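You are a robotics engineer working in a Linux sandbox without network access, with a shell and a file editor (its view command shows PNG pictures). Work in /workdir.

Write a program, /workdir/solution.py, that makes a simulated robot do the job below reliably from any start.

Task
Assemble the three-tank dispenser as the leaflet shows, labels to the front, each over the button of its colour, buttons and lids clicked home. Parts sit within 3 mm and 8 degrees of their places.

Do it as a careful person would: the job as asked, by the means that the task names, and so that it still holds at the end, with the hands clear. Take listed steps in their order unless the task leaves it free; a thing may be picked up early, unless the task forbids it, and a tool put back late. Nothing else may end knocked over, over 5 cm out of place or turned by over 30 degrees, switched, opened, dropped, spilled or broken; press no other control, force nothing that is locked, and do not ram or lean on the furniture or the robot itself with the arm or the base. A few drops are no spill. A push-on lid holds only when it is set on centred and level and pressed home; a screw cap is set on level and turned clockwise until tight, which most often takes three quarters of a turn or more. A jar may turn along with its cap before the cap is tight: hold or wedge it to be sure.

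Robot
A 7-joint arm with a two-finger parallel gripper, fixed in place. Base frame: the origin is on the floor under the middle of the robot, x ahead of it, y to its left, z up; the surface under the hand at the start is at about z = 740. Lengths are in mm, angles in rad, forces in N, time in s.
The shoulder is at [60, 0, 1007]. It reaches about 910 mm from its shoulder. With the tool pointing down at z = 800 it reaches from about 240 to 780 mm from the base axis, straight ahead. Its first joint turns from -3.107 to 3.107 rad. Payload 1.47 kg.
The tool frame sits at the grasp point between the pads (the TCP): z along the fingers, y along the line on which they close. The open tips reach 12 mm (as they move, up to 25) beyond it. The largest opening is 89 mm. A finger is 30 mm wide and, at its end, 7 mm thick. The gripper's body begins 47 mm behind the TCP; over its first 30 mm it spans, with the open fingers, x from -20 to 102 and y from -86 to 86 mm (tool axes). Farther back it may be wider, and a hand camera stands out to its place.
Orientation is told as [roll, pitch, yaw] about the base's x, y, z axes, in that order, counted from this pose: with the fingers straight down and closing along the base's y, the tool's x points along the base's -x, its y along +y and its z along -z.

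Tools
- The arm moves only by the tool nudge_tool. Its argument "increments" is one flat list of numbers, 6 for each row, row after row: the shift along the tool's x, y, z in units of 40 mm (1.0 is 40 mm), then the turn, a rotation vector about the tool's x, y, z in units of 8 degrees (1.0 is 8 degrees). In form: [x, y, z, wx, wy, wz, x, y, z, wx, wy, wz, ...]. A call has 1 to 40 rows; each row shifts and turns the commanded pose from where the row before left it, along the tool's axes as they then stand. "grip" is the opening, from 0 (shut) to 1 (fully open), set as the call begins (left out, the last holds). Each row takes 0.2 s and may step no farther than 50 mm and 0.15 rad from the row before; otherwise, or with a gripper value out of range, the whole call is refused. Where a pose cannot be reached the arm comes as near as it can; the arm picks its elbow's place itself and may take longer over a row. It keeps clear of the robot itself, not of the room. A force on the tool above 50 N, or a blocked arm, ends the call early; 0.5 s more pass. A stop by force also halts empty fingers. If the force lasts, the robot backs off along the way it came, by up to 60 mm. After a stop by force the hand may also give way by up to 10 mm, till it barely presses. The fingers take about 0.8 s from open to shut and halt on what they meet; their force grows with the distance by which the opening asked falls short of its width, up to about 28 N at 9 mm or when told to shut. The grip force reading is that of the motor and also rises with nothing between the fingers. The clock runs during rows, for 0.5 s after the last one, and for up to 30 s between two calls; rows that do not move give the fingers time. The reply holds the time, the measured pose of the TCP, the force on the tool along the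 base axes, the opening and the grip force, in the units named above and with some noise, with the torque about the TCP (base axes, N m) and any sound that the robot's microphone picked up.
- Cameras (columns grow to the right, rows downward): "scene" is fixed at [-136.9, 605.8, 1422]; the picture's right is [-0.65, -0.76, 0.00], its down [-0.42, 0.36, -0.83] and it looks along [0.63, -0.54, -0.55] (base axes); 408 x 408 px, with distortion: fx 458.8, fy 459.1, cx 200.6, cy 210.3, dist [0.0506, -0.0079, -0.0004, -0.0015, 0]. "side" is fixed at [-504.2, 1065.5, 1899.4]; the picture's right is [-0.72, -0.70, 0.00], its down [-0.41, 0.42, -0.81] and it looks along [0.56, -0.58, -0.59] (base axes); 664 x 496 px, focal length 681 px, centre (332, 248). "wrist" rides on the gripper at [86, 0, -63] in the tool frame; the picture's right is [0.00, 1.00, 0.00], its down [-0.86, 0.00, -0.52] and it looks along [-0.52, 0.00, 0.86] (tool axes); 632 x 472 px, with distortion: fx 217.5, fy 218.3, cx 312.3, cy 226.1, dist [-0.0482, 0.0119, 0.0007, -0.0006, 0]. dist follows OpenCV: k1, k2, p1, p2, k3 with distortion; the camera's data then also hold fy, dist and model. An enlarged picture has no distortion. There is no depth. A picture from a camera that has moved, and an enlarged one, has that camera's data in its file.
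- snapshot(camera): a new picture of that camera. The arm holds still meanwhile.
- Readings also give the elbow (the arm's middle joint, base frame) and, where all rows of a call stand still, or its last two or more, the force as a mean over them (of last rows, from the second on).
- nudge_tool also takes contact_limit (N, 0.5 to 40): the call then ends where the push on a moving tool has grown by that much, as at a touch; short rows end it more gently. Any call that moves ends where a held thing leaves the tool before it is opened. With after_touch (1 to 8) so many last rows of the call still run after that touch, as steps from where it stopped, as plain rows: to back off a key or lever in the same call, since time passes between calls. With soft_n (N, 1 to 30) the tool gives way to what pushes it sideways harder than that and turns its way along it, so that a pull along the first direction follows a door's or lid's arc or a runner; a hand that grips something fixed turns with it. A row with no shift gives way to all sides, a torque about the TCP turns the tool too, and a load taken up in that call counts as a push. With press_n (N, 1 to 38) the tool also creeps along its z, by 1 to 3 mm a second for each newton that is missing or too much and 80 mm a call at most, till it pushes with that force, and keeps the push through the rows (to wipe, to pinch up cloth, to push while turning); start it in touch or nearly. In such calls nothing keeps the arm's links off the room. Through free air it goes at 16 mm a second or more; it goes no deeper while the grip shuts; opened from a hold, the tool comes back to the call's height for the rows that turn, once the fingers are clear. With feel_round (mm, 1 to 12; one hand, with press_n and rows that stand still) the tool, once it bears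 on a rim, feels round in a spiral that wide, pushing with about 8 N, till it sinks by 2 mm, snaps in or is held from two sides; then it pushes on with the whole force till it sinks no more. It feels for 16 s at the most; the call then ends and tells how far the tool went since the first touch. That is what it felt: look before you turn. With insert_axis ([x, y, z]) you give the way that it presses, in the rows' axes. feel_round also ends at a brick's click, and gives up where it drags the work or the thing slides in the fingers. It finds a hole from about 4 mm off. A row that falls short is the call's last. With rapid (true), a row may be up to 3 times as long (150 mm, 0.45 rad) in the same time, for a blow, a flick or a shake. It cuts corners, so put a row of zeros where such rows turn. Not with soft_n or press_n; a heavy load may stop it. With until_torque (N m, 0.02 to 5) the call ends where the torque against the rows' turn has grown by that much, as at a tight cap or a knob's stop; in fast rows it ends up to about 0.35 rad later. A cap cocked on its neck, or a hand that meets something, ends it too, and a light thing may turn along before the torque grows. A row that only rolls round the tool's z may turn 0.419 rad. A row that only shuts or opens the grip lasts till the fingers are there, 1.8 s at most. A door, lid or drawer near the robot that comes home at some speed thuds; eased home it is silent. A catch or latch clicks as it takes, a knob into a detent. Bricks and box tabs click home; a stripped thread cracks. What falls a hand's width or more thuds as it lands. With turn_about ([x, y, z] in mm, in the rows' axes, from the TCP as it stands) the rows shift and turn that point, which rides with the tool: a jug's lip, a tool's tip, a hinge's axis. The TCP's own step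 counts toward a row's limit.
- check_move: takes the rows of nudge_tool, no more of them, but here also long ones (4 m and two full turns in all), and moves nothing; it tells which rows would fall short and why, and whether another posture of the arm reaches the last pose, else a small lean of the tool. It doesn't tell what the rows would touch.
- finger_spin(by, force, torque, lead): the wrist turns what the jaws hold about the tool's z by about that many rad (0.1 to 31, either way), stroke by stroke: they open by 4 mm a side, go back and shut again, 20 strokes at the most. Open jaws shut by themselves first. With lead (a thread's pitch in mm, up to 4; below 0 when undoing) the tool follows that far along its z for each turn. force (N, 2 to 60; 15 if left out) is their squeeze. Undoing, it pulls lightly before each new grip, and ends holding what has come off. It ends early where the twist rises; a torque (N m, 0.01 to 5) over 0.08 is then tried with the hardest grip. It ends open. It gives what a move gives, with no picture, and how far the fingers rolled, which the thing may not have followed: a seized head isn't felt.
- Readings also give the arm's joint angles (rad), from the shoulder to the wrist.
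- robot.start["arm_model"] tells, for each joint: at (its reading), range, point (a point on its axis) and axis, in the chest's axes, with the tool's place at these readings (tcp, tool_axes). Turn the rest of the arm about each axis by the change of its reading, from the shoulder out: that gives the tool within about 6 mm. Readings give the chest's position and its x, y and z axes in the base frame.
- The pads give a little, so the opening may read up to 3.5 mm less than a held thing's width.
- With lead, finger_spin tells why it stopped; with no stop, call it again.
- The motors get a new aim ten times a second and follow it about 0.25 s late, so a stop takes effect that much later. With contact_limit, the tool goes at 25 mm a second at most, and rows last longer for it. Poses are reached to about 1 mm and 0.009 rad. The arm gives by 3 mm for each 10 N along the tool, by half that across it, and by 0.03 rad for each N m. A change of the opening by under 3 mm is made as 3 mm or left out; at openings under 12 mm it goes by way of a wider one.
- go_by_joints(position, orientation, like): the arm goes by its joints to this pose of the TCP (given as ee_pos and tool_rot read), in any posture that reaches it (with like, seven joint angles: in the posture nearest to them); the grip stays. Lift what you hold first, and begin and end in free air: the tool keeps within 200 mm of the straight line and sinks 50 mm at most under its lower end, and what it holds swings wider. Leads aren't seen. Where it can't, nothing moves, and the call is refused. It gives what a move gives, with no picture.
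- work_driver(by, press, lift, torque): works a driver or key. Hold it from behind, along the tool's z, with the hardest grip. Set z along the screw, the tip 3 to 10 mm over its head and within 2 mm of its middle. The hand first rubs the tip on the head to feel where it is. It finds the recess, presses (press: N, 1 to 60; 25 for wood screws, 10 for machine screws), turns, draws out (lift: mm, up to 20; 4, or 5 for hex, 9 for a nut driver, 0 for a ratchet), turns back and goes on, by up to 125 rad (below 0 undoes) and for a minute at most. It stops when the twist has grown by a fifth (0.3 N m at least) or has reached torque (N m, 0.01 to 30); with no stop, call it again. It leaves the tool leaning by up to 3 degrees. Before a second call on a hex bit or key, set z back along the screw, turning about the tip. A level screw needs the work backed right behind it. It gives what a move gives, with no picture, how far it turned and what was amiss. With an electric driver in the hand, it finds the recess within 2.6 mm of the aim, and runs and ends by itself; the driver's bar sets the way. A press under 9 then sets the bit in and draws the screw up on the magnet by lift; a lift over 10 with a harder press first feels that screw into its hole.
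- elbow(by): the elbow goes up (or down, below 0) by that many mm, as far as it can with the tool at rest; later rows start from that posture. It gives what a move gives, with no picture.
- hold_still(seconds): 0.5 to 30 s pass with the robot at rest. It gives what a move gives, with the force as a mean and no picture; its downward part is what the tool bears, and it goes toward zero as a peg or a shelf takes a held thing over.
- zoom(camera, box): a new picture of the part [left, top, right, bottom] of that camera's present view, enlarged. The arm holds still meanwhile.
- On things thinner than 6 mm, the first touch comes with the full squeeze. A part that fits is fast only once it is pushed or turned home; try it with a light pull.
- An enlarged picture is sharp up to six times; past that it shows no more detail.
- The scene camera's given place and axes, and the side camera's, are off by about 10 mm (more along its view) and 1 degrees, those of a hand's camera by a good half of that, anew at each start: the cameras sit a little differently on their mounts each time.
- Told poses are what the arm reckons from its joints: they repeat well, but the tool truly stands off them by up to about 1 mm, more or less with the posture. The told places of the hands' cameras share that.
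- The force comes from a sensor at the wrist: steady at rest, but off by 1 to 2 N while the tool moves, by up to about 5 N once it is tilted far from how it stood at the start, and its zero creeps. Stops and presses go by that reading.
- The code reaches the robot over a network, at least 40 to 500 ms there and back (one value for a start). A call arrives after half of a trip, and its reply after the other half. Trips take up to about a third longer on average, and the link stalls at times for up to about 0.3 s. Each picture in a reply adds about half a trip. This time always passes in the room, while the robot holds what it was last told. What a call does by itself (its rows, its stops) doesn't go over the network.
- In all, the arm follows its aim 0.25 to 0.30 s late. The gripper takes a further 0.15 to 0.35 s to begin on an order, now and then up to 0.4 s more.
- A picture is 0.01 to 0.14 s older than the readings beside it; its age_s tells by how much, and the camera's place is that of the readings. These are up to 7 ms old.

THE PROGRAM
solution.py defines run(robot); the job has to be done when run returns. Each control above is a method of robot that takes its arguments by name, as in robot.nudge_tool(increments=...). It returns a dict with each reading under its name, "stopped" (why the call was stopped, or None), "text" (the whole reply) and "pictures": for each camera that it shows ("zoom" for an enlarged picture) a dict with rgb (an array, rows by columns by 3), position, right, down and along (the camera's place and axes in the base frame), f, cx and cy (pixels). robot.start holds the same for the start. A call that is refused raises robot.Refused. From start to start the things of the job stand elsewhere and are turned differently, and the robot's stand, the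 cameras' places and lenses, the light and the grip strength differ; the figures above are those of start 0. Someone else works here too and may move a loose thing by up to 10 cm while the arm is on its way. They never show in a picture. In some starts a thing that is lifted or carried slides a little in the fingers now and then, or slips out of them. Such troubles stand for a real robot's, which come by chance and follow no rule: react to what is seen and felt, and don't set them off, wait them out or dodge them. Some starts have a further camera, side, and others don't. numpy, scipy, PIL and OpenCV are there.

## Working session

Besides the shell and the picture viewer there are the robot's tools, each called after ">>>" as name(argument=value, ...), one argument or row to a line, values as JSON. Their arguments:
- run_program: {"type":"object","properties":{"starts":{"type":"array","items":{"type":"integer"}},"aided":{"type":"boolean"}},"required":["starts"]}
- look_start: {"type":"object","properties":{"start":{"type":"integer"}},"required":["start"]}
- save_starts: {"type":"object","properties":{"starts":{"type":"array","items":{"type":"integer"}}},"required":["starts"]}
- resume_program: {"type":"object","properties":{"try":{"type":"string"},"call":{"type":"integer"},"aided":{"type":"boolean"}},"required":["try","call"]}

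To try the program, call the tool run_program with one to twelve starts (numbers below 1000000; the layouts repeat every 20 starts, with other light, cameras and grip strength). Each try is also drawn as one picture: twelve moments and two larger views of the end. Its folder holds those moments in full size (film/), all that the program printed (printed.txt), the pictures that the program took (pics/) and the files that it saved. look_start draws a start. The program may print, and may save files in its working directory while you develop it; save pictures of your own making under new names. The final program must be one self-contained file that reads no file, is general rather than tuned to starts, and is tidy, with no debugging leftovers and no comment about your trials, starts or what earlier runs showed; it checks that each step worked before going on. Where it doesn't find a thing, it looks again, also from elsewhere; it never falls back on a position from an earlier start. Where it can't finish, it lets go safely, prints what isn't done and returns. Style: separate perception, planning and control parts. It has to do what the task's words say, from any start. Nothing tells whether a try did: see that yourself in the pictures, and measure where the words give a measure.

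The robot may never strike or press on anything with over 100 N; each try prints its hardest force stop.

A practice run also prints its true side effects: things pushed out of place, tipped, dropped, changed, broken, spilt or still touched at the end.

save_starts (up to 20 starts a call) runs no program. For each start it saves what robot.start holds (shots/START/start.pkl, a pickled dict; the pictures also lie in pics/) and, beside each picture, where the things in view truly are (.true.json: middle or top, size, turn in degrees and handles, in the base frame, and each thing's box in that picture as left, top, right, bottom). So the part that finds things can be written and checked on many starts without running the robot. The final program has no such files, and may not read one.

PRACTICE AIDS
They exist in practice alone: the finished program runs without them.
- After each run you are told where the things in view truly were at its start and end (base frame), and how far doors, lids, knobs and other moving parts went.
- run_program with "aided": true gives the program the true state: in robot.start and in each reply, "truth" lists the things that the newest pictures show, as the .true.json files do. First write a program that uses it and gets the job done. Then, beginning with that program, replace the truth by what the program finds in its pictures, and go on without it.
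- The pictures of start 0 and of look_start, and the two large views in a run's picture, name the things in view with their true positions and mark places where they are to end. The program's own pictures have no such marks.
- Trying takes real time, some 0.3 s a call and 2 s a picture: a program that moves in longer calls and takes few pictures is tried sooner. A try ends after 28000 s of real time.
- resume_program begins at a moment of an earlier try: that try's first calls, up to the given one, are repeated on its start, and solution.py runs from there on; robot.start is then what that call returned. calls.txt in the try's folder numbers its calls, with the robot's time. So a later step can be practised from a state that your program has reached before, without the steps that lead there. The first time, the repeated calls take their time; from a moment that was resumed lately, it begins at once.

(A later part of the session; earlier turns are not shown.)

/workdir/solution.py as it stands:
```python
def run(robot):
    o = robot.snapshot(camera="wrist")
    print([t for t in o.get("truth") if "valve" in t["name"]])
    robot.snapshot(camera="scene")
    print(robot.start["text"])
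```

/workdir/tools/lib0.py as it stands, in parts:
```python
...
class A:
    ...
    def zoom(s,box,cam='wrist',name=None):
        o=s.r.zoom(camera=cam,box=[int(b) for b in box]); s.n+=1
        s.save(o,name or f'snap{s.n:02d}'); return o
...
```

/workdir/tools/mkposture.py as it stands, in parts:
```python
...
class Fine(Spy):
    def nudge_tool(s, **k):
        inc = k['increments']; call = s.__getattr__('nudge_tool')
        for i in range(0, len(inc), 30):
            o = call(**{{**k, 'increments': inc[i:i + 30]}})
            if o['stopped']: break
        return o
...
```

>>> resume_program(
  try="053_start66",
  call=235,
  aided=true,
)

```text
start 66: the program ran to its end; ended at 400 s after 2 calls; force stops 0; side effects: none; picture: runs/059_start66/film.png
truly, at the start (base frame, mm): drip tray middle [398.0, 239.0, 752.0], turned -93.0 degrees; valve middle [586.0, -33.0, 770.0], turned 86.0 degrees; seal ring middle [527.0, 283.0, 744.0], turned 166.0 degrees; green label tank middle [627.0, 348.0, 785.0], turned -61.0 degrees; valve middle [521.0, -356.0, 770.0], turned -84.0 degrees; seal ring middle [647.0, 80.0, 744.0], turned -80.0 degrees; yellow label tank middle [622.0, 184.0, 785.0], turned -93.0 degrees; valve middle [344.0, -486.0, 770.0], turned -148.0 degrees; seal ring middle [326.0, 17.0, 744.0], turned -147.0 degrees; pink label tank middle [619.0, 441.0, 785.0], turned -172.0 degrees; green push button middle [334.0, -270.0, 753.0], turned -121.0 degrees; tank lid middle [505.0, -223.0, 752.0], turned -131.0 degrees; yellow push button middle [290.0, -373.0, 753.0], turned -95.0 degrees; tank lid middle [438.0, -314.0, 752.0], turned -91.0 degrees; pink push button middle [330.0, -67.0, 753.0], turned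 -95.0 degrees; tank lid middle [454.0, -382.0, 752.0], turned -93.0 degrees
truly, at the end (base frame, mm): drip tray middle [466.0, -4.0, 757.0], turned -90.0 degrees; valve middle [586.0, -33.0, 770.0], turned 86.0 degrees; seal ring middle [527.0, 283.0, 744.0], turned 166.0 degrees; green label tank middle [627.0, 348.0, 785.0], turned -61.0 degrees; valve middle [521.0, -356.0, 770.0], turned -84.0 degrees; seal ring middle [647.0, 80.0, 744.0], turned -80.0 degrees; yellow label tank middle [622.0, 184.0, 785.0], turned -93.0 degrees; valve middle [362.0, -146.0, 770.0], turned -94.0 degrees; seal ring middle [326.0, 17.0, 744.0], turned -147.0 degrees; pink label tank middle [619.0, 441.0, 785.0], turned -172.0 degrees; green push button middle [460.0, 75.0, 824.0], turned -90.0 degrees; tank lid middle [505.0, -223.0, 752.0], turned -131.0 degrees; yellow push button middle [460.0, -5.0, 824.0], turned -90.0 degrees; tank lid middle [438.0, -314.0, 752.0], turned -91.0 degrees; pink push button middle [460.0, -85.0, 824.0], turned -90.0 degrees; tank lid middle [454.0, -382.0, 752.0], turned -93.0 degrees
[{'name': 'valve', 'centre': [586.0, -33.0, 770.0], 'size': [36.0, 36.0, 60.0], 'yaw': 86.0, 'tilt': 0, 'foot_top_z': [740.0, 800.0]}, {'name': 'valve', 'centre': [521.0, -356.0, 770.0], 'size': [36.0, 36.0, 60.0], 'yaw': -84.0, 'tilt': 0, 'foot_top_z': [740.0, 800.0]}, {'name': 'valve', 'centre': [362.0, -146.0, 770.0], 'size': [36.0, 36.0, 60.0], 'yaw': -94.0, 'tilt': 0, 'foot_top_z': [740.0, 800.0]}]
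t: 398.6
ee_pos: [363.8, -109.2, 835.0]
tool_rot: [-0.005, -0.004, -0.546]
force: [-0.2, 0.5, 0.3]
moment: [-0.03, -0.05, 0.0]
finger_gap: 0.0
grip_force: 21.8
joint angles: [-0.693, -0.283, 0.37, 2.74, 0.155, 0.668, -3.053]
elbow: [46.2, 37.0, 1302.1]
joints allow a turn about the tool's z of: [6.283, 0.0]
chest position: [-0.0, 0.0, 1007.1]
chest axes: [[1.0, 0.0, 0.0001], [0.0, 1.0, -0.0001], [-0.0001, 0.0001, 1.0]]
stopped in row 29: the held thing left the tool; the commanded pose is now the measured one
```

```bash
cd /workdir; cat > tools/ringx.py <<'E'
"""ringx.py 'body': solution.py = an experiment on the ring at a resumed moment"""
import sys
open('/workdir/solution.py','w').write('''
import numpy as np
def run(robot):
    def show(tag, o):
        print(tag, o["t"], o["ee_pos"], "F", o.get("mean force", o["force"]), "M", o["moment"], "gap", o["finger_gap"], o["grip_force"], o["stopped"] or "", o.get("stops so far", ""), o.get("heard", ""))
        return o
    def grip(g): return show("grip %.1f" % g, robot.nudge_tool(increments=[0.0] * 6, grip=g / 88.8))
    def go(x=0, y=0, z=0, n=1, rest=0, **k): return show("go %.1f %.1f %.1f" % (x, y, z), robot.nudge_tool(increments=[x / 40 / n, y / 40 / n, z / 40 / n, 0, 0, 0] * n + [0.0] * 6 * rest, **k))
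    def look():
        o = robot.zoom(camera="wrist", box=[240, 190, 390, 302])
        print("   ", [(t["name"], t["centre"], t["tilt"], t["size"]) for t in o.get("truth", []) if "ring" in t["name"] and abs(t["centre"][1] + 4) < 40 or "ring" in t["name"] and t["centre"][2] < 800])
    s = show("start", robot.start)
'''+''.join('    '+l+'\n' for l in sys.argv[1].split('\n')))
E
python3 tools/ringx.py 'grip(min(s["finger_gap"]-2.5,26.5))
go(z=19,n=13,contact_limit=3.0)
look()'; grep -h -E "eased|threaded" runs/0[345]*/log.txt | wc -l; ls runs/*/log.txt | tail -22 | tr '\n' ' '
```

```text
17
runs/028_start39/log.txt runs/029_start20/log.txt runs/029_start23/log.txt runs/029_start26/log.txt runs/029_start28/log.txt runs/029_start31/log.txt runs/029_start39/log.txt runs/030_start20/log.txt runs/030_start21/log.txt runs/030_start26/log.txt runs/030_start27/log.txt runs/031_start27/log.txt runs/033_start42/log.txt runs/033_start43/log.txt runs/036_start42/log.txt runs/043_start42/log.txt runs/051_start42/log.txt runs/054_start21/log.txt runs/054_start26/log.txt runs/054_start31/log.txt runs/055_start66/log.txt runs/056_start66/log.txt 
```

>>> resume_program(
  try="053_start66",
  call=408,
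  aided=true,
)

```text
start 66: the program crashed; ended at 691 s after 1 calls; force stops 0; side effects: none; picture: runs/060_start66/film.png
truly, at the start (base frame, mm): drip tray middle [398.0, 239.0, 752.0], turned -93.0 degrees; valve middle [586.0, -33.0, 770.0], turned 86.0 degrees; seal ring middle [527.0, 283.0, 744.0], turned 166.0 degrees; green label tank middle [627.0, 348.0, 785.0], turned -61.0 degrees; valve middle [521.0, -356.0, 770.0], turned -84.0 degrees; seal ring middle [647.0, 80.0, 744.0], turned -80.0 degrees; yellow label tank middle [622.0, 184.0, 785.0], turned -93.0 degrees; valve middle [344.0, -486.0, 770.0], turned -148.0 degrees; seal ring middle [326.0, 17.0, 744.0], turned -147.0 degrees; pink label tank middle [619.0, 441.0, 785.0], turned -172.0 degrees; green push button middle [334.0, -270.0, 753.0], turned -121.0 degrees; tank lid middle [505.0, -223.0, 752.0], turned -131.0 degrees; yellow push button middle [290.0, -373.0, 753.0], turned -95.0 degrees; tank lid middle [438.0, -314.0, 752.0], turned -91.0 degrees; pink push button middle [330.0, -67.0, 753.0], turned -95.0 degrees; tank lid middle [454.0, -382.0, 752.0], turned -93.0 degrees
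truly, at the end (base frame, mm): drip tray middle [466.0, -4.0, 757.0], turned -90.0 degrees; valve middle [586.0, -33.0, 770.0], turned 86.0 degrees; seal ring middle [498.0, 74.0, 884.0], turned 165.0 degrees; green label tank middle [627.0, 348.0, 785.0], turned -61.0 degrees; valve middle [505.0, 75.0, 862.0], turned -14.0 degrees; seal ring middle [647.0, 80.0, 744.0], turned -80.0 degrees; yellow label tank middle [622.0, 184.0, 785.0], turned -93.0 degrees; valve middle [488.0, -468.0, 758.0], turned -51.0 degrees; seal ring middle [326.0, 17.0, 744.0], turned -147.0 degrees; pink label tank middle [619.0, 441.0, 785.0], turned -172.0 degrees; green push button middle [460.0, 75.0, 824.0], turned -90.0 degrees; tank lid middle [505.0, -223.0, 752.0], turned -131.0 degrees; yellow push button middle [460.0, -5.0, 824.0], turned -90.0 degrees; tank lid middle [438.0, -314.0, 752.0], turned -91.0 degrees; pink push button middle [460.0, -85.0, 824.0], turned -90.0 degrees; tank lid middle [454.0, -382.0, 752.0], turned -93.0 degrees
start 690.6 [500.1, -5.9, 927.5] F [-0.5, 0.0, 0.5] M [0.03, -0.09, 0.0] gap 0.0 18.1   
Traceback (most recent call last):
  File "solution.py", line 13, in run
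    grip(min(s["finger_gap"]-2.5,26.5))
    ~~~~^^^^^^^^^^^^^^^^^^^^^^^^^^^^^^^
  File "solution.py", line 7, in grip
    def grip(g): return show("grip %.1f" % g, robot.nudge_tool(increments=[0.0] * 6, grip=g / 88.8))
                                              ~~~~~~~~~~~~~~~~^^^^^^^^^^^^^^^^^^^^^^^^^^^^^^^^^^^^^
Refused: -0.028153153153153154 is not a number from 0 to 1
```

```bash
cd /workdir; python3 - <<'E'
a=[l.split() for l in open('/workdir/runs/053_start66/calls.txt')]
for r in ('058','059','060'):
    b=[l.split() for l in open(f'/workdir/runs/{r}_start66/calls.txt')]
    print(r,len(b),[(x[0],x[1],y[1]) for x,y in zip(a,b) if abs(float(x[1])-float(y[1]))>0.15][:6])
E
grep -h -E "eased|  felt|threaded" runs/043_start42/log.txt runs/051_start42/log.txt runs/036_start42/log.txt | head -30; cat tools/rings.py | head -30
```

```text
058 412 [('412', '700.8', '699.9')]
059 237 [('236', '399.8', '398.9'), ('237', '401.2', '399.3')]
060 408 [('235', '398.6', '400.9'), ('236', '399.8', '402.1'), ('237', '401.2', '403.6'), ('238', '402.6', '405.1'), ('239', '402.9', '405.4'), ('240', '408.3', '410.8')]
  eased 26.3 30.0
  felt [-0.2   0.13  4.49] 31.5 [ 0.72 -0.06  0.78]
  threaded [-0.2   0.13  4.49] 31.5
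  eased 26.3 30.0
  felt [-0.37 -0.22  4.26] 31.9 [0.75 0.15 0.53]
  threaded [-0.37 -0.22  4.26] 31.9
  eased 25.4 29.6
  felt [0.1  0.05 3.61] 31.3 [ 0.23 -0.31  0.34]
  threaded [0.1  0.05 3.61] 31.3
  eased 26.3 30.0
  felt [-0.36 -0.01  4.71] 31.9 [0.24 0.17 0.25]
  threaded [-0.36 -0.01  4.71] 31.9
  eased 26.3 30.0
  felt [ 0.55 -0.12 15.29] 30.0 [ 0.28 -0.53 -0.1 ]
  threaded [-0.05 -0.32  6.49] 31.9
  eased 25.4 29.6
  felt [-0.43  0.13  3.36] 31.3 [-0.26  0.56  0.47]
  threaded [-0.43  0.13  3.36] 31.3
  threaded [-0.08  0.23 11.06] 28.8 31.3
  threaded [ 0.91 -0.11 15.27] 28.8 28.8
  threaded [-0.34 -0.41  9.32] 28.8 30.9
  threaded [-0.99  0.22 10.33] 27.9 30.9
  threaded [-0.09  0.3  10.33] 27.9 30.4
import re,sys,glob
for f in sorted(glob.glob('runs/0*/log.txt')):
    if int(f[5:8])<int(sys.argv[1]): continue
    L=open(f).read().split('\n'); step=None
    for i,l in enumerate(L):
        if l.startswith('====='): step=l[6:]
        if l.startswith('  felt') and step.startswith('ring'):
            out=[]
            z0=None
            for m in L[i-1:i+25]:
                g=re.search(r'-> \S+ \[(\S+), (\S+), (\S+)\] .* F \[(\S+), (\S+), (\S+)\] .* gap (\S+)',m)
                if m.startswith('  felt'): s0=-float(m.strip()[6:-1].split()[2]); continue
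                if g:
                    if z0 is None: z0=float(g[3]); s0=-float(l.strip()[6:-1].split()[2])
                    out.append('%.0f/%.0f/%.1f%s'%(s0+float(g[3])-z0,float(g[6]),float(g[7]),'!L' if 'left the' in m else '!F' if 'passed its' in m else '*' if 'heard' in m else ''))
                if m.startswith('  driven') or m.startswith('TROUBLE'): break
            g0=re.search(r'gap (\S+)',L[i-2]); 
            print(f[5:-8],step[5:],g0 and g0[1],' '.join(out))
```

```bash
cd /workdir; python3 tools/ringx.py 'if s["finger_gap"] < 20: return
grip(min(s["finger_gap"]-2.5,26.5))
go(z=19,n=13,contact_limit=3.0)
look()'
```

```text
(no output)
```

>>> resume_program(
  try="057_start66",
  call=408,
  aided=true,
)

```text
start 66: the program ran to its end; ended at 691 s after 0 calls; force stops 0; side effects: none; picture: runs/061_start66/film.png
truly, at the start (base frame, mm): drip tray middle [398.0, 239.0, 752.0], turned -93.0 degrees; valve middle [586.0, -33.0, 770.0], turned 86.0 degrees; seal ring middle [527.0, 283.0, 744.0], turned 166.0 degrees; green label tank middle [627.0, 348.0, 785.0], turned -61.0 degrees; valve middle [521.0, -356.0, 770.0], turned -84.0 degrees; seal ring middle [647.0, 80.0, 744.0], turned -80.0 degrees; yellow label tank middle [622.0, 184.0, 785.0], turned -93.0 degrees; valve middle [344.0, -486.0, 770.0], turned -148.0 degrees; seal ring middle [326.0, 17.0, 744.0], turned -147.0 degrees; pink label tank middle [619.0, 441.0, 785.0], turned -172.0 degrees; green push button middle [334.0, -270.0, 753.0], turned -121.0 degrees; tank lid middle [505.0, -223.0, 752.0], turned -131.0 degrees; yellow push button middle [290.0, -373.0, 753.0], turned -95.0 degrees; tank lid middle [438.0, -314.0, 752.0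], turned -91.0 degrees; pink push button middle [330.0, -67.0, 753.0], turned -95.0 degrees; tank lid middle [454.0, -382.0, 752.0], turned -93.0 degrees
truly, at the end (base frame, mm): drip tray middle [466.0, -4.0, 757.0], turned -90.0 degrees; valve middle [586.0, -33.0, 770.0], turned 86.0 degrees; seal ring middle [498.0, 74.0, 884.0], turned 165.0 degrees; green label tank middle [627.0, 348.0, 785.0], turned -61.0 degrees; valve middle [505.0, 75.0, 862.0], turned -14.0 degrees; seal ring middle [647.0, 80.0, 744.0], turned -80.0 degrees; yellow label tank middle [622.0, 184.0, 785.0], turned -93.0 degrees; valve middle [488.0, -468.0, 758.0], turned -51.0 degrees; seal ring middle [326.0, 17.0, 744.0], turned -147.0 degrees; pink label tank middle [619.0, 441.0, 785.0], turned -172.0 degrees; green push button middle [460.0, 75.0, 824.0], turned -90.0 degrees; tank lid middle [505.0, -223.0, 752.0], turned -131.0 degrees; yellow push button middle [460.0, -5.0, 824.0], turned -90.0 degrees; tank lid middle [438.0, -314.0, 752.0], turned -91.0 degrees; pink push button middle [460.0, -85.0, 824.0], turned -90.0 degrees; tank lid middle [454.0, -382.0, 752.0], turned -93.0 degrees
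start 690.6 [500.1, -5.9, 927.5] F [-0.5, 0.0, 0.5] M [0.03, -0.09, 0.0] gap 0.0 18.1
```

```bash
cd /workdir; grep -n -E "=====|eased|threaded|  valve|  seat|  hold" runs/051_start42/log.txt | head -20; grep -B12 -A12 -m1 "eased" runs/051_start42/log.txt | cut -c1-260; ls runs | sed -n '/^03[2-9]/p;/^04/p;/^05[01]/p' | tr '\n' ' '; grep -l "N$\|force" runs/0[34]*/printed.txt runs/05[01]*/printed.txt
```

```text
2:===== ring 0
68:  hold 0.88 158 [ 0.01 -0.14 -0.33 -0.07 -0.49 -0.  ] | slid 0.88 158 [ 0.   -0.15 -0.32 -0.06 -0.48 -0.  ] 
69:  seat 0.8 249 [ 0.13  0.01 -0.15 -0.   -0.    0.06]
70:  valve 0.83 66 [ 0.3   0.37  0.   -0.   -0.    0.  ]
76:  eased 26.3 30.0
79:  threaded [-0.36 -0.01  4.71] 31.9
83:  seat 0.79 371 [-0.28  0.1  -0.28 -0.    0.    0.04]
85:===== ring 1
104:  hold 0.82 152 [ 0.24  0.17 -0.26  0.   -0.17 -0.  ] | slid 0.81 152 [ 1.76  0.2  -1.43  0.02 -1.18 -0.  ] 
105:  seat 0.61 321 [ 0.09 -0.   -0.36  0.    0.   -0.05]
106:  valve 0.84 98 [ 0.24 -0.32  0.    0.    0.    0.  ]
112:  eased 26.3 30.0
119:  threaded [-0.05 -0.32  6.49] 31.9
123:  seat 0.69 302 [-0.11  0.19 -0.32  0.    0.   -0.17]
125:===== ring 2
143:  hold 0.85 151 [-0.07 -0.02 -0.07 -0.05 -0.14 -0.01] | slid 0.84 151 [ 0.91  0.03 -1.01 -0.04 -1.08 -0.01] 
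144:  seat 0.81 271 [-0.13  0.2  -0.23  0.    0.   -0.04]
145:  valve 0.85 79 [-0.15  0.15  0.   -0.   -0.    0.  ]
153:  eased 25.4 29.6
156:  threaded [-0.43  0.13  3.36] 31.3
#56 zoom [257, 229, 376, 319] T seal ring [562.0, 27.0, 744.0] rel [-0.6, 0.3, 21.5] yaw 58.0 tilt 0 
  gripped 0.88 215 [ 0.88  0.08  0.05 -0.11  0.06 -0.05]
#58 nudge incre=[116.5, -44.4, -143.1, -0.1, 0.0, -60.2, 23] -> 532.0 [448.6, 24.2, 907.6] [0.2, -0.2, 0.0] F [0.3, 0.2, 0.6] M [-0.02, 0.05, 0.02] gap 28.8 28.0 J [0.18, -0.2, -0.11, 2.43, -0.02, 0.9, -3.06] 
#59 zoom [235, 201, 397, 323] T seal ring [449.0, 24.0, 886.0] rel [-0.3, -0.3, 21.6] yaw 118.0 tilt 0 
  hold 0.88 158 [ 0.01 -0.14 -0.33 -0.07 -0.49 -0.  ] | slid 0.88 158 [ 0.   -0.15 -0.32 -0.06 -0.48 -0.  ] 
  seat 0.8 249 [ 0.13  0.01 -0.15 -0.   -0.    0.06]
  valve 0.83 66 [ 0.3   0.37  0.   -0.   -0.    0.  ]
#60 nudge incre=[-0.6, 0.5, -0.2, -0.1, 0.5, -0.1, 1] -> 533.2 [449.3, 24.8, 907.7] [0.0, 0.3, 0.0] F [-0.3, -0.1, 0.0] M [0.03, -0.02, 0.02] gap 28.8 28.2 J [0.18, -0.18, -0.11, 2.42, -0.02, 0.91, -3.06] 
#61 nudge incre=[0.0, 0.0, 0.0, 0.0, 0.0, 0.0, 2] -> 534.2 [449.3, 24.7, 907.8] [0.0, 0.3, 0.0] F [-0.14, -0.07, 0.05] M [0.03, -0.02, 0.02] gap 28.8 28.1 J [0.18, -0.18, -0.11, 2.42, -0.02, 0.91, -3.06] 
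#62 nudge incre=[-0.1, -0.0, 10.0, -0.0, 0.0, -0.0, 2] conta=6.0 -> 535.3 [449.0, 24.3, 897.2] [0.0, 0.3, 0.0] F [0.0, 0.3, 0.2] M [-0.03, 0.0, 0.01] gap 28.8 28.1 J [0.18, -0.17, -0.11, 2.44, -0.02, 0.88, -3.06] 
#63 nudge incre=[-0.4, 0.2, -0.9, -0.1, 0.1, -0.1, 1] -> 536.2 [450.1, 24.8, 898.4] [0.5, 0.5, 0.0] F [0.0, 0.0, 0.0] M [0.01, 0.01, 0.02] gap 28.8 27.5 J [0.18, -0.17, -0.12, 2.43, -0.01, 0.89, -3.07] 
#64 nudge incre=[0.0, 0.0, 0.0, 0.0, 0.0, 0.0, 1] grip=0.3 -> 537.8 [450.2, 24.7, 898.4] [0.5, 0.5, 0.5] F [-0.01, 0.1, 0.22] M [-0.04, 0.01, 0.02] gap 30.0 13.1 J [0.18, -0.17, -0.12, 2.43, -0.01, 0.89, -3.08] 
  eased 26.3 30.0
#65 nudge incre=[-0.2, -0.1, 18.7, 0.0, 0.0, 0.0, 13] conta=3.0 -> 541.1 [449.3, 24.7, 880.4] [0.5, 0.5, 0.5] F [0.1, 0.1, 0.3] M [-0.02, 0.02, 0.02] gap 31.9 18.6 J [0.18, -0.14, -0.12, 2.45, -0.01, 0.83, -3.08] 
  felt [-0.36 -0.01  4.71] 31.9 [0.24 0.17 0.25]
  threaded [-0.36 -0.01  4.71] 31.9
#66 nudge incre=[0.0, 0.0, 0.0, 0.0, 0.0, 0.0, 1] grip=0.46 -> 542.3 [449.4, 24.7, 880.5] [0.5, 0.5, 0.5] F [0.07, 0.06, 0.25] M [0.0, 0.02, 0.01] gap 41.2 0.0 J [0.18, -0.14, -0.12, 2.45, -0.01, 0.83, -3.08] 
#68 nudge incre=[25.5, -0.2, -71.9, 0.3, -8.5, 0.2, 5] -> 544.1 [423.7, 24.2, 951.5] [-0.1, -8.0, 0.2] F [0.0, 0.0, 0.5] M [0.01, 0.02, 0.01] gap 41.2 0.1 J [0.26, -0.45, -0.18, 2.55, -0.12, 0.9, -2.98] 
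#69 zoom [259, 179, 371, 263] T seal ring [450.0, 25.0, 854.0] rel [-12.4, 0.9, 100.2] yaw 118.0 tilt 0 
  seat 0.79 371 [-0.28  0.1  -0.28 -0.    0.    0.04]
  placed ring (0.73, 1.0, -0.66, 0.02) 232 [-0.43  0.42  0.84  0.15 -0.19 -0.04] True
===== ring 1
PICK ring 0 [577.4  -86.44 740.  ] cost 1.24 gap 46 [577.27 -86.66 767.4    4.18  -7.26  59.8 ]
#71 nudge incre=[45.9, 36.3, 43.2, 39.3, -0.0, 279.3, 40] -> 555.4 [551.0, -88.2, 902.4] [0.3, -8.2, 77.9] F [-0.5, 0.2, 0.5] M [-0.03, -0.07, 0.02] gap 41.2 0.0 J [-0.15, 0.17, -0.08, 2.02, 0.19, 0.96, 1.44] 
#72 nudge incre=[-7.8, -21.2, 24.2, 2.5, 0.0, 17.9, 4] -> 556.9 [576.0, -86.7, 879.5] [0.1, -8.1, 60.1] F [-0.5, 0.0, 0.2] M [0.0, -0.09, 0.01] gap 41.2 0.0 J [-0.12, 0.25, -0.1, 2.01, 0.21, 0.86, 1.74] 
032_start40 032_start41 032_start42 032_start43 032_start44 032_start45 033_start42 033_start43 034_start42 035_start42 036_start42 037_start42 038_start42 039_start42 040_start42 041_start42 042_start42 043_start42 044_start46 044_start47 044_start48 044_start49 044_start50 044_start51 045_start52 045_start53 045_start54 045_start55 045_start56 045_start57 046_start52 047_start52 048_start52 049_start52 050_start52 051_start42 runs/034_start42/printed.txt
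runs/046_start52/printed.txt
runs/047_start52/printed.txt
```

```bash
cd /workdir; for r in 034 035 037 038 039 040 041 042; do echo "== $r"; tail -n 22 runs/${r}_start42/solution.py | grep -v "^import\|^$" | cut -c1-170 | tail -n 9; echo --; cut -c1-150 runs/${r}_start42/printed.txt | head -24; done
```

```text
== 034
        print(tag, o["ee_pos"], np.degrees(o["tool_rot"]).round(1), o.get("mean force", o["force"]), o["finger_gap"], (o["stopped"] or "")[:40],
              [(t["name"][:5], t["centre"], t["tilt"]) for t in z["truth"] if t["name"] in ("seal ring", "valve")])
    o = robot.start; show(o, "start")
    R = Rotation.from_euler("xyz", o["tool_rot"]).as_matrix() @ np.diag([-1, 1, -1])
    down = R.T @ [0, 0, -1]
    row = lambda mm: list(down * mm / 40) + [0, 0, 0]
    show(robot.nudge_tool(increments=row(2.45) * 11, contact_limit=5), "feel")
    for k in range(5):
        show(robot.nudge_tool(increments=row(3) + [0] * 12), "push")
--
start [448.5, -55.6, 901.8] [ 0.4 -7.9  0.4] [-0.2, -0.2, 0.1] 28.8  [('valve', [450.0, 25.0, 838.0], 0), ('seal ', [449.0, -56.0, 878.0], 0), ('valve
feel [449.1, -55.5, 893.6] [ 0.4 -7.9  0.4] [-0.1, 0.3, 0.2] 31.3 stopped in row 6: the force on the tool  [('valve', [450.0, 25.0, 838.0], 0), ('seal
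push [448.4, -55.7, 890.5] [ 0.4 -7.9  0.4] [-0.3, 0.02, 0.22] 31.9  [('valve', [450.0, 25.0, 838.0], 0), ('seal ', [449.0, -56.0, 867.0], 0), ('valve
push [448.3, -55.8, 887.7] [ 0.4 -7.9  0.4] [-0.18, -0.08, 0.31] 31.9  [('valve', [450.0, 25.0, 838.0], 0), ('seal ', [449.0, -56.0, 864.0], 0), ('val
push [448.4, -56.0, 884.9] [ 0.4 -7.9  0.4] [-0.09, -0.01, 0.12] 31.9  [('valve', [450.0, 25.0, 838.0], 0), ('seal ', [449.0, -56.0, 861.0], 0), ('val
push [448.3, -56.1, 881.8] [ 0.4 -7.9  0.4] [0.01, 0.07, 0.18] 31.9  [('valve', [450.0, 25.0, 838.0], 0), ('seal ', [449.0, -56.0, 858.0], 0), ('valve
push [448.7, -56.1, 878.8] [ 0.4 -7.9  0.4] [-0.06, -0.34, 0.12] 31.9  [('valve', [450.0, 25.0, 838.0], 0), ('seal ', [449.0, -56.0, 855.0], 0), ('val
== 035
def run(robot):
    def show(o, tag):
        z = robot.zoom(camera="wrist", box=[232, 188, 399, 313])
        print(tag, o["ee_pos"], o.get("mean force", o["force"]), o["finger_gap"], (o["stopped"] or "")[:40],
              [(t["centre"], t["tilt"]) for t in z["truth"] if t["name"] == "seal ring"])
    show(robot.start, "start")
    show(robot.nudge_tool(increments=[0] * 6, grip=41 / 88.8), "open")
    show(robot.nudge_tool(increments=[0] * 12), "rest")
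    show(robot.nudge_tool(increments=[0, 0, -0.5, 0, 0, 0] * 2), "up")
--
start [449.1, -56.3, 878.0] [0.09, -0.5, 2.8] 27.5  [([458.0, -56.0, 872.0], 36), ([588.0, 92.0, 744.0], 0), ([450.0, 25.0, 854.0], 0)]
open [448.3, -56.1, 877.2] [0.04, -0.16, 0.97] 41.2  [([457.0, -54.0, 865.0], 56), ([588.0, 92.0, 744.0], 0), ([450.0, 25.0, 854.0], 0)]
rest [448.5, -56.2, 877.3] [0.08, 0.06, 0.21] 41.2  [([457.0, -54.0, 865.0], 56), ([588.0, 92.0, 744.0], 0), ([450.0, 25.0, 854.0], 0)]
up [442.9, -56.9, 916.6] [-0.1, 0.2, 0.4] 41.2  [([457.0, -54.0, 865.0], 56), ([588.0, 92.0, 744.0], 0), ([450.0, 25.0, 854.0], 0)]
== 037
        print(tag, o["t"], o["ee_pos"], o.get("mean force", o["force"]), o["finger_gap"], (o["stopped"] or "")[:40],
              [(t["centre"], t["tilt"]) for t in z["truth"] if t["name"] in ("seal ring", "valve") and abs(t["centre"][1] + 55) < 20])
    o = robot.start; show(o, "start")
    R = Rotation.from_euler("xyz", o["tool_rot"]).as_matrix() @ np.diag([-1, 1, -1])
    down = R.T @ [0, 0, -1]
    row = lambda mm: list(down * mm / 40) + [0, 0, 0]
    show(robot.nudge_tool(increments=row(2.46) * 5), "down"); show(robot.nudge_tool(increments=[0] * 6, grip=41 / 88.8), "open"); show(robot.nudge_tool(increments=[0] * 1
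    while len(ims) % 4: ims.append(ims[0] * 0)
    cv2.imwrite("m.png", np.vstack([np.hstack(ims[i:i + 4]) for i in range(0, len(ims), 4)]))
--
start 586.8 [449.3, -55.5, 902.0] [0.0, 0.2, 0.4] 28.8  [([449.0, -55.0, 878.0], 1), ([449.0, -56.0, 838.0], 0)]
down 588.6 [449.9, -55.9, 889.2] [0.1, 0.1, 0.4] 31.3  [([449.0, -56.0, 866.0], 1), ([449.0, -56.0, 838.0], 0)]
open 590.0 [450.0, -55.8, 889.3] [0.06, -0.01, 0.41] 40.3  [([449.0, -55.0, 854.0], 0), ([449.0, -56.0, 838.0], 0)]
rest 591.1 [450.0, -55.8, 889.3] [0.07, -0.03, 0.4] 40.3  [([449.0, -55.0, 854.0], 0), ([449.0, -56.0, 838.0], 0)]
== 038
    row = lambda mm: list(down * mm / 40) + [0, 0, 0]
    grip = lambda g: robot.nudge_tool(increments=[0] * 12, grip=g / 88.8)
    for g in (24, 27, 29, 30, 30.5):
        grip(0); show(grip(g), g)
    for k in range(5):
        show(robot.nudge_tool(increments=row(2.0) * 2), "down")
    show(grip(41), "open")
    while len(ims) % 4: ims.append(ims[0] * 0)
    cv2.imwrite("m.png", np.vstack([np.hstack(ims[i:i + 4]) for i in range(0, len(ims), 4)]))
--
start 586.8 [449.3, -55.5, 902.0] [0.0, 0.2, 0.4] 28.8 28.0  [([449.0, -55.0, 878.0], 1), ([449.0, -56.0, 838.0], 0)]
24 589.0 [449.4, -55.6, 902.1] [0.13, 0.12, 0.33] 29.6 17.2  [([449.0, -55.0, 878.0], 1), ([449.0, -56.0, 838.0], 0)]
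27 592.4 [449.4, -55.6, 902.0] [0.16, 0.1, 0.34] 30.4 11.2  [([449.0, -55.0, 878.0], 1), ([449.0, -56.0, 838.0], 0)]
29 595.6 [449.3, -55.6, 901.9] [0.12, 0.07, 0.21] 29.2 0.0  [([448.0, -56.0, 867.0], 24), ([450.0, -56.0, 838.0], 0)]
30 599.1 [449.3, -55.6, 901.9] [0.04, 0.18, 0.14] 30.0 0.0  [([448.0, -56.0, 867.0], 24), ([450.0, -56.0, 838.0], 0)]
30.5 602.6 [449.3, -55.6, 901.9] [0.05, 0.12, 0.14] 30.9 0.2  [([448.0, -56.0, 867.0], 24), ([450.0, -56.0, 838.0], 0)]
down 603.8 [449.7, -55.6, 897.4] [-0.3, 0.0, 0.3] 30.9 0.1  [([448.0, -56.0, 867.0], 24), ([450.0, -56.0, 838.0], 0)]
down 605.0 [450.1, -55.8, 894.6] [0.2, -0.1, 2.1] 31.3 0.6  [([448.0, -56.0, 867.0], 24), ([450.0, -56.0, 838.0], 0)]
down 606.2 [450.7, -56.0, 892.1] [0.4, 0.0, 4.9] 31.3 1.5  [([448.0, -56.0, 867.0], 23), ([449.0, -55.0, 838.0], 0)]
down 608.0 [451.4, -55.9, 890.4] [-0.7, -0.2, 8.9] 31.9 4.3  [([449.0, -56.0, 867.0], 21), ([449.0, -55.0, 838.0], 0)]
down 609.2 [452.8, -55.9, 888.6] [-0.3, 0.7, 12.0] 31.5 3.3  [([449.0, -56.0, 866.0], 22), ([450.0, -55.0, 838.0], 0)]
open 611.6 [452.7, -56.1, 888.8] [-0.09, 0.13, 0.69] 41.6 0.1  [([449.0, -56.0, 867.0], 22), ([450.0, -55.0, 838.0], 0)]
== 039
    if 0: show(grip(0), "eased")
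    for k in range(20):
        a = robot.nudge_tool(increments=row(2.5) * 5 + [0] * 18); b = robot.nudge_tool(increments=row(2.5) * 3 + [0] * 30) if not a["stopped"] else a
        c = robot.nudge_tool(increments=row(-5) * 4) if not b["stopped"] else b
        print(k, *[(round(x["ee_pos"][2] - z0, 1), round(x.get("mean force", x["force"])[2]), x["finger_gap"], round(x["grip_force"])) for x in (a, b, c)])
        if k % 4 == 3 or c["stopped"]: show(c, k)
        if c["stopped"]: break
    while len(ims) % 4: ims.append(ims[0] * 0)
    cv2.imwrite("m.png", np.vstack([np.hstack(ims[i:i + 4]) for i in range(0, len(ims), 4)]))
--
start 586.8 [449.3, -55.5, 902.0] [0.0, 0.2, 0.4] 28.8 28.0  [([449.0, -55.0, 878.0], 1), ([449.0, -56.0, 838.0], 0)]
0 (-13.2, 0, 31.9, 28) (-20.3, 1, 31.9, 28) (0.0, 0, 31.9, 28)
1 (-13.0, 0, 31.9, 28) (-20.3, 0, 31.9, 27) (-0.3, 0, 31.9, 27)
2 (-13.0, 0, 31.9, 28) (-20.3, 0, 31.9, 28) (-0.6, 0, 28.3, 28)
3 (-12.7, 1, 28.3, 28) (-18.0, 5, 28.3, 28) (-0.8, 0, 28.3, 28)
3 610.7 [449.3, -56.2, 901.2] [-0.2, 0.1, -0.2] 28.3 27.7  [([459.0, -56.0, 883.0], 65), ([450.0, -55.0, 838.0], 0)]
4 (-12.8, 0, 28.3, 28) (-18.2, 5, 28.3, 28) (-0.1, 0, 28.3, 28)
5 (-12.7, 0, 28.3, 28) (-18.1, 4, 28.3, 28) (0.0, 0, 28.3, 28)
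6 (-12.7, 0, 28.3, 28) (-18.1, 5, 28.3, 28) (0.0, 0, 28.3, 28)
7 (-13.1, 0, 28.3, 28) (-18.2, 4, 28.3, 27) (-0.3, 0, 28.3, 28)
7 634.8 [449.0, -55.5, 901.7] [-0.5, 0.3, 0.1] 28.3 28.2  [([459.0, -55.0, 884.0], 65), ([451.0, -55.0, 838.0], 0)]
8 (-13.0, 0, 28.3, 28) (-18.3, 5, 28.3, 28) (-0.8, 0, 28.3, 28)
9 (-12.9, 0, 28.3, 28) (-18.3, 5, 28.3, 28) (-0.1, 0, 28.3, 28)
10 (-12.5, 0, 28.3, 28) (-18.3, 5, 28.3, 28) (0.3, 0, 28.3, 28)
11 (-13.2, 0, 28.3, 28) (-18.3, 5, 28.3, 28) (-0.5, 0, 28.3, 28)
11 658.8 [449.4, -55.9, 901.5] [-0.5, 0.1, 0.2] 28.3 28.1  [([459.0, -56.0, 883.0], 65), ([451.0, -55.0, 838.0], 0)]
12 (-12.8, 0, 28.3, 28) (-18.1, 4, 28.3, 28) (-0.5, 0, 28.3, 28)
13 (-12.5, 0, 28.3, 27) (-18.3, 4, 28.3, 28) (-0.1, 0, 28.3, 28)
14 (-12.4, 0, 28.3, 28) (-18.2, 5, 28.3, 28) (0.0, 0, 28.3, 27)
15 (-12.6, 0, 28.3, 28) (-18.2, 4, 28.3, 28) (-0.7, 0, 28.3, 28)
15 682.8 [449.6, -55.9, 901.3] [-0.3, 0.2, -0.2] 28.3 27.9  [([459.0, -56.0, 883.0], 65), ([450.0, -55.0, 838.0], 0)]
16 (-13.0, 0, 28.3, 28) (-18.3, 4, 28.3, 28) (-0.1, 0, 28.3, 28)
17 (-12.6, 0, 28.3, 28) (-18.3, 4, 28.3, 28) (-0.5, 0, 28.3, 28)
18 (-12.7, 0, 28.3, 28) (-18.3, 4, 28.3, 28) (-0.7, 0, 27.9, 28)
== 040
    if 27: show(grip(27), "eased")
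    for k in range(20):
        a = robot.nudge_tool(increments=row(2.5) * 5 + [0] * 18); b = robot.nudge_tool(increments=row(2.5) * 3 + [0] * 30) if not a["stopped"] else a
        c = robot.nudge_tool(increments=row(-5) * 4) if not b["stopped"] else b
        print(k, *[(round(x["ee_pos"][2] - z0, 1), round(x.get("mean force", x["force"])[2]), x["finger_gap"], round(x["grip_force"])) for x in (a, b, c)])
        if k % 4 == 3 or c["stopped"]: show(c, k)
        if c["stopped"]: break
    while len(ims) % 4: ims.append(ims[0] * 0)
    cv2.imwrite("m.png", np.vstack([np.hstack(ims[i:i + 4]) for i in range(0, len(ims), 4)]))
--
start 586.8 [449.3, -55.5, 902.0] [0.0, 0.2, 0.4] 28.8 28.0  [([449.0, -55.0, 878.0], 1), ([449.0, -56.0, 838.0], 0)]
eased 588.6 [449.4, -55.6, 902.1] [0.12, 0.1, 0.4] 30.4 11.0  [([449.0, -56.0, 878.0], 1), ([449.0, -56.0, 838.0], 0)]
0 (-12.8, 1, 31.9, 15) (-20.3, 0, 31.9, 15) (0.2, 0, 31.9, 15)
1 (-12.8, 0, 31.9, 14) (-20.8, 0, 31.9, 15) (-0.3, 0, 31.9, 15)
2 (-12.9, 1, 31.9, 15) (-20.3, 0, 31.9, 15) (0.3, 0, 31.9, 15)
3 (-12.7, 1, 31.9, 15) (-20.6, 0, 31.9, 15) (-0.2, 0, 31.9, 16)
3 612.6 [449.7, -55.8, 901.8] [-0.2, 0.2, 0.2] 31.9 15.6  [([449.0, -56.0, 878.0], 1), ([449.0, -55.0, 838.0], 0)]
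4 (-12.6, 1, 31.9, 15) (-20.8, 1, 31.9, 16) (-0.2, 0, 31.9, 15)
5 (-12.8, 0, 31.9, 15) (-20.2, 0, 31.9, 15) (-0.1, 0, 31.9, 15)
6 (-12.8, 0, 31.9, 15) (-20.3, 0, 31.9, 15) (0.4, 0, 31.9, 15)
7 (-12.7, 0, 31.9, 15) (-20.6, 0, 31.9, 15) (0.0, 0, 31.9, 15)
7 636.5 [449.5, -55.7, 902.0] [-0.2, 0.1, 0.4] 31.9 14.9  [([449.0, -56.0, 878.0], 1), ([449.0, -56.0, 838.0], 0)]
8 (-13.0, 0, 31.9, 14) (-20.6, 0, 31.9, 15) (0.1, 0, 31.9, 15)
9 (-12.8, 0, 31.9, 15) (-20.3, 0, 31.9, 14) (0.3, 0, 31.9, 15)
10 (-13.0, 0, 31.9, 15) (-19.9, 0, 31.9, 15) (-0.3, 0, 31.9, 15)
11 (-12.6, 0, 31.9, 15) (-20.2, 1, 31.9, 16) (0.1, 0, 31.9, 15)
11 660.7 [449.7, -55.9, 902.1] [-0.5, -0.3, 0.3] 31.9 15.1  [([449.0, -56.0, 878.0], 1), ([449.0, -56.0, 838.0], 0)]
12 (-13.1, 0, 31.9, 15) (-20.3, 1, 31.9, 16) (0.0, 0, 31.9, 15)
13 (-12.9, 0, 31.9, 15) (-20.4, 0, 31.9, 15) (-0.7, 0, 31.9, 15)
14 (-12.8, 0, 31.9, 15) (-20.2, 0, 31.9, 16) (0.1, 0, 31.9, 15)
15 (-12.2, 0, 31.9, 15) (-19.8, 0, 31.9, 15) (-0.4, 0, 31.9, 15)
15 684.8 [450.0, -55.7, 901.6] [0.0, 0.2, 0.2] 31.9 14.7  [([449.0, -55.0, 878.0], 1), ([449.0, -55.0, 838.0], 0)]
16 (-13.2, 0, 31.9, 15) (-20.4, 0, 31.9, 15) (0.0, 0, 31.9, 15)
17 (-12.8, 0, 31.9, 15) (-20.2, 0, 31.9, 14) (-0.1, 0, 31.9, 15)
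== 041
    down = R.T @ [0, 0, -1]
    row = lambda mm: list(down * mm / 40) + [0, 0, 0]
    grip = lambda g: robot.nudge_tool(increments=[0] * 6, grip=g / 88.8)
    for g in (26, 26, 26, 27, 27, 27, 27, 27.5, 27.5, 27.5, 28, 28, 28, 28.5, 28.5, 28.5, 29, 29):
        a = grip(0); b = grip(g); print(g, a["finger_gap"], b["finger_gap"], b["grip_force"], round(b["t"] - a["t"], 1))
        if b["grip_force"] < 2: break
    show(b, "end")
    while len(ims) % 4: ims.append(ims[0] * 0)
    cv2.imwrite("m.png", np.vstack([np.hstack(ims[i:i + 4]) for i in range(0, len(ims), 4)]))
--
start 586.8 [449.3, -55.5, 902.0] [0.0, 0.2, 0.4] 28.8 28.0  [([449.0, -55.0, 878.0], 1), ([449.0, -56.0, 838.0], 0)]
26 28.8 30.0 12.9 1.7
26 29.2 30.4 12.4 1.4
26 29.2 30.4 12.2 1.4
27 29.2 30.4 10.8 1.4
27 29.2 30.4 10.6 1.4
27 29.2 30.4 10.4 1.4
27 29.2 30.4 10.2 1.4
27.5 29.2 30.4 10.0 1.4
27.5 29.2 30.4 10.6 1.4
27.5 29.2 30.4 11.1 1.5
28 29.2 27.9 0.1 1.7
end 615.5 [449.6, -56.6, 902.2] [-0.09, -0.01, 0.06] 27.9 0.1  [([449.0, -56.0, 854.0], 0), ([449.0, -56.0, 838.0], 0)]
== 042
    if 25.8: show(grip(25.8), "eased")
    for k in range(20):
        a = robot.nudge_tool(increments=row(2.5) * 5 + [0] * 18); b = robot.nudge_tool(increments=row(2.5) * 3 + [0] * 30) if not a["stopped"] else a
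        c = robot.nudge_tool(increments=row(-5) * 4) if not b["stopped"] else b
        k % 3 == 2 and print(k, *[(round(x["ee_pos"][2] - z0, 1), round(x.get("mean force", x["force"])[2]), x["finger_gap"], round(x["grip_force"])) for x in (a, b, c)])
        if k % 7 == 5 or c["stopped"]: show(c, k)
        if c["stopped"]: break
    while len(ims) % 4: ims.append(ims[0] * 0)
    cv2.imwrite("m.png", np.vstack([np.hstack(ims[i:i + 4]) for i in range(0, len(ims), 4)]))
--
start 586.8 [449.3, -55.5, 902.0] [0.0, 0.2, 0.4] 28.8 28.0  [([449.0, -55.0, 878.0], 1), ([449.0, -56.0, 838.0], 0)]
eased 588.0 [449.4, -55.6, 902.1] [0.12, 0.1, 0.36] 30.0 13.1  [([449.0, -56.0, 878.0], 1), ([449.0, -56.0, 838.0], 0)]
2 (-12.4, 0, 31.9, 18) (-20.0, 0, 31.9, 18) (-0.2, 0, 31.9, 18)
5 (-12.4, 0, 31.9, 18) (-20.3, 0, 31.9, 18) (0.0, 0, 31.9, 18)
5 624.0 [449.8, -55.8, 902.0] [0.0, 0.0, 0.1] 31.9 18.0  [([449.0, -56.0, 878.0], 0), ([449.0, -55.0, 838.0], 0)]
8 (-13.1, 0, 32.3, 18) (-20.4, 2, 32.3, 18) (0.0, 0, 32.3, 18)
11 (-12.8, 0, 32.3, 18) (-19.9, 1, 32.3, 19) (0.1, 0, 32.3, 18)
12 665.9 [449.5, -55.6, 901.1] [0.2, 0.1, 0.1] 32.3 18.2  [([454.0, -55.0, 890.0], 24), ([450.0, -55.0, 838.0], 0)]
14 (-13.1, 0, 32.3, 18) (-20.0, 1, 32.3, 18) (-0.4, 0, 32.3, 18)
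17 (-12.6, 0, 32.3, 18) (-19.8, 1, 32.3, 18) (-0.9, 0, 32.3, 18)
19 707.9 [449.4, -55.5, 901.9] [-0.3, 0.0, 0.2] 32.3 18.0  [([454.0, -55.0, 891.0], 26), ([450.0, -55.0, 838.0], 0)]
```

```bash
cd /workdir && cp /tmp/final_v3.py solution.py && ls && wc -l src/* && cat tools/ringx.py && cat tools/build.sh && diff -r src src_v8
```

```text
__pycache__
log.txt
pics
runs
shots
solution.py
src
src_v1
src_v2
src_v3
src_v4
src_v5
src_v6
src_v7
src_v8
start0
tools
view
    22 src/00_head.py
   139 src/10_geometry.py
   132 src/20_shapes.py
   318 src/30_vision.py
   452 src/40_scene.py
   613 src/50_planning.py
   199 src/60_control.py
   256 src/65_worker.py
   493 src/70_job.py
  2624 total
"""ringx.py 'body': solution.py = an experiment on the ring at a resumed moment"""
import sys
open('/workdir/solution.py','w').write('''
import numpy as np
def run(robot):
    def show(tag, o):
        print(tag, o["t"], o["ee_pos"], "F", o.get("mean force", o["force"]), "M", o["moment"], "gap", o["finger_gap"], o["grip_force"], o["stopped"] or "", o.get("stops so far", ""), o.get("heard", ""))
        return o
    def grip(g): return show("grip %.1f" % g, robot.nudge_tool(increments=[0.0] * 6, grip=g / 88.8))
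    def go(x=0, y=0, z=0, n=1, rest=0, **k): return show("go %.1f %.1f %.1f" % (x, y, z), robot.nudge_tool(increments=[x / 40 / n, y / 40 / n, z / 40 / n, 0, 0, 0] * n + [0.0] * 6 * rest, **k))
    def look():
        o = robot.zoom(camera="wrist", box=[240, 190, 390, 302])
        print("   ", [(t["name"], t["centre"], t["tilt"], t["size"]) for t in o.get("truth", []) if "ring" in t["name"] and abs(t["centre"][1] + 4) < 40 or "ring" in t["name"] and t["centre"][2] < 800])
    s = show("start", robot.start)
'''+''.join('    '+l+'\n' for l in sys.argv[1].split('\n')))
#!/bin/bash
# build.sh [extra files appended]
cd /workdir; cat src/[0-9]*.py "$@" > solution.py
diff -r src/50_planning.py src_v8/50_planning.py
9d8
< SWING_ROOM = 80.0    # how far the hand keeps from everything when the arm changes its posture
89,91c88,90
<         """Postures with the upper arm and the tool upright, so high that a swing clears the dispenser."""
<         return [np.array([bearing + aside, 0, 0, 1.5, 0, np.pi - 1.5, np.clip(now[6], -1.6, 1.6)])
<                 for aside in (0.35, 0.6, 0.0, 0.85)]
---
>         """Postures with the upper arm and the tool upright, high over the table."""
>         return [np.array([bearing + aside, 0, 0, bend, 0, np.pi - bend, np.clip(now[6], -1.6, 1.6)])
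>                 for bend in (1.85, 1.5) for aside in (0.35, 0.6, 0.0, 0.85)]
454c453
<     def room_at(self, pose, gap, limit=40.0):
---
>     def room_at(self, pose, gap):
457c456
<         return Obstacles(placed).clearance(apply(pose, hand_points(gap)), limit)
---
>         return Obstacles(placed).clearance(apply(pose, hand_points(gap)), 40.0)
588c587
<         for goal in kinematics.plain_postures(heading(scene.table.axes), now) * 20:
---
>         for goal in kinematics.plain_postures(heading(scene.table.axes), now) * 10:
diff -r src/65_worker.py src_v8/65_worker.py
48c48
<         """Brings the arm back to its plain posture, at a place where the hand has room to swing."""
---
>         """Brings the arm back to its plain posture, at a place where that hardly moves the hand."""
53c53
<             if self.planner.room_at(pose, arm.gap, SWING_ROOM) >= SWING_ROOM and self.glide(pose):
---
>             if self.planner.room_at(pose, arm.gap) >= 40 and self.glide(pose):
diff -r src/70_job.py src_v8/70_job.py
465,466d464
<                 if self.failures[step] >= 2 and step not in self.scene.fitted:
<                     self.done.discard((RESTS_ON.get(step[0]), step[1]))   # the fault may lie in the part below
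473c471
<         self.done = {(RESTS_ON[kind], bay) for kind, bay in self.done if kind in RESTS_ON}
---
>         self.done = {(kind, bay) for kind, bay in self.done if kind in RESTS_ON.values()}
```

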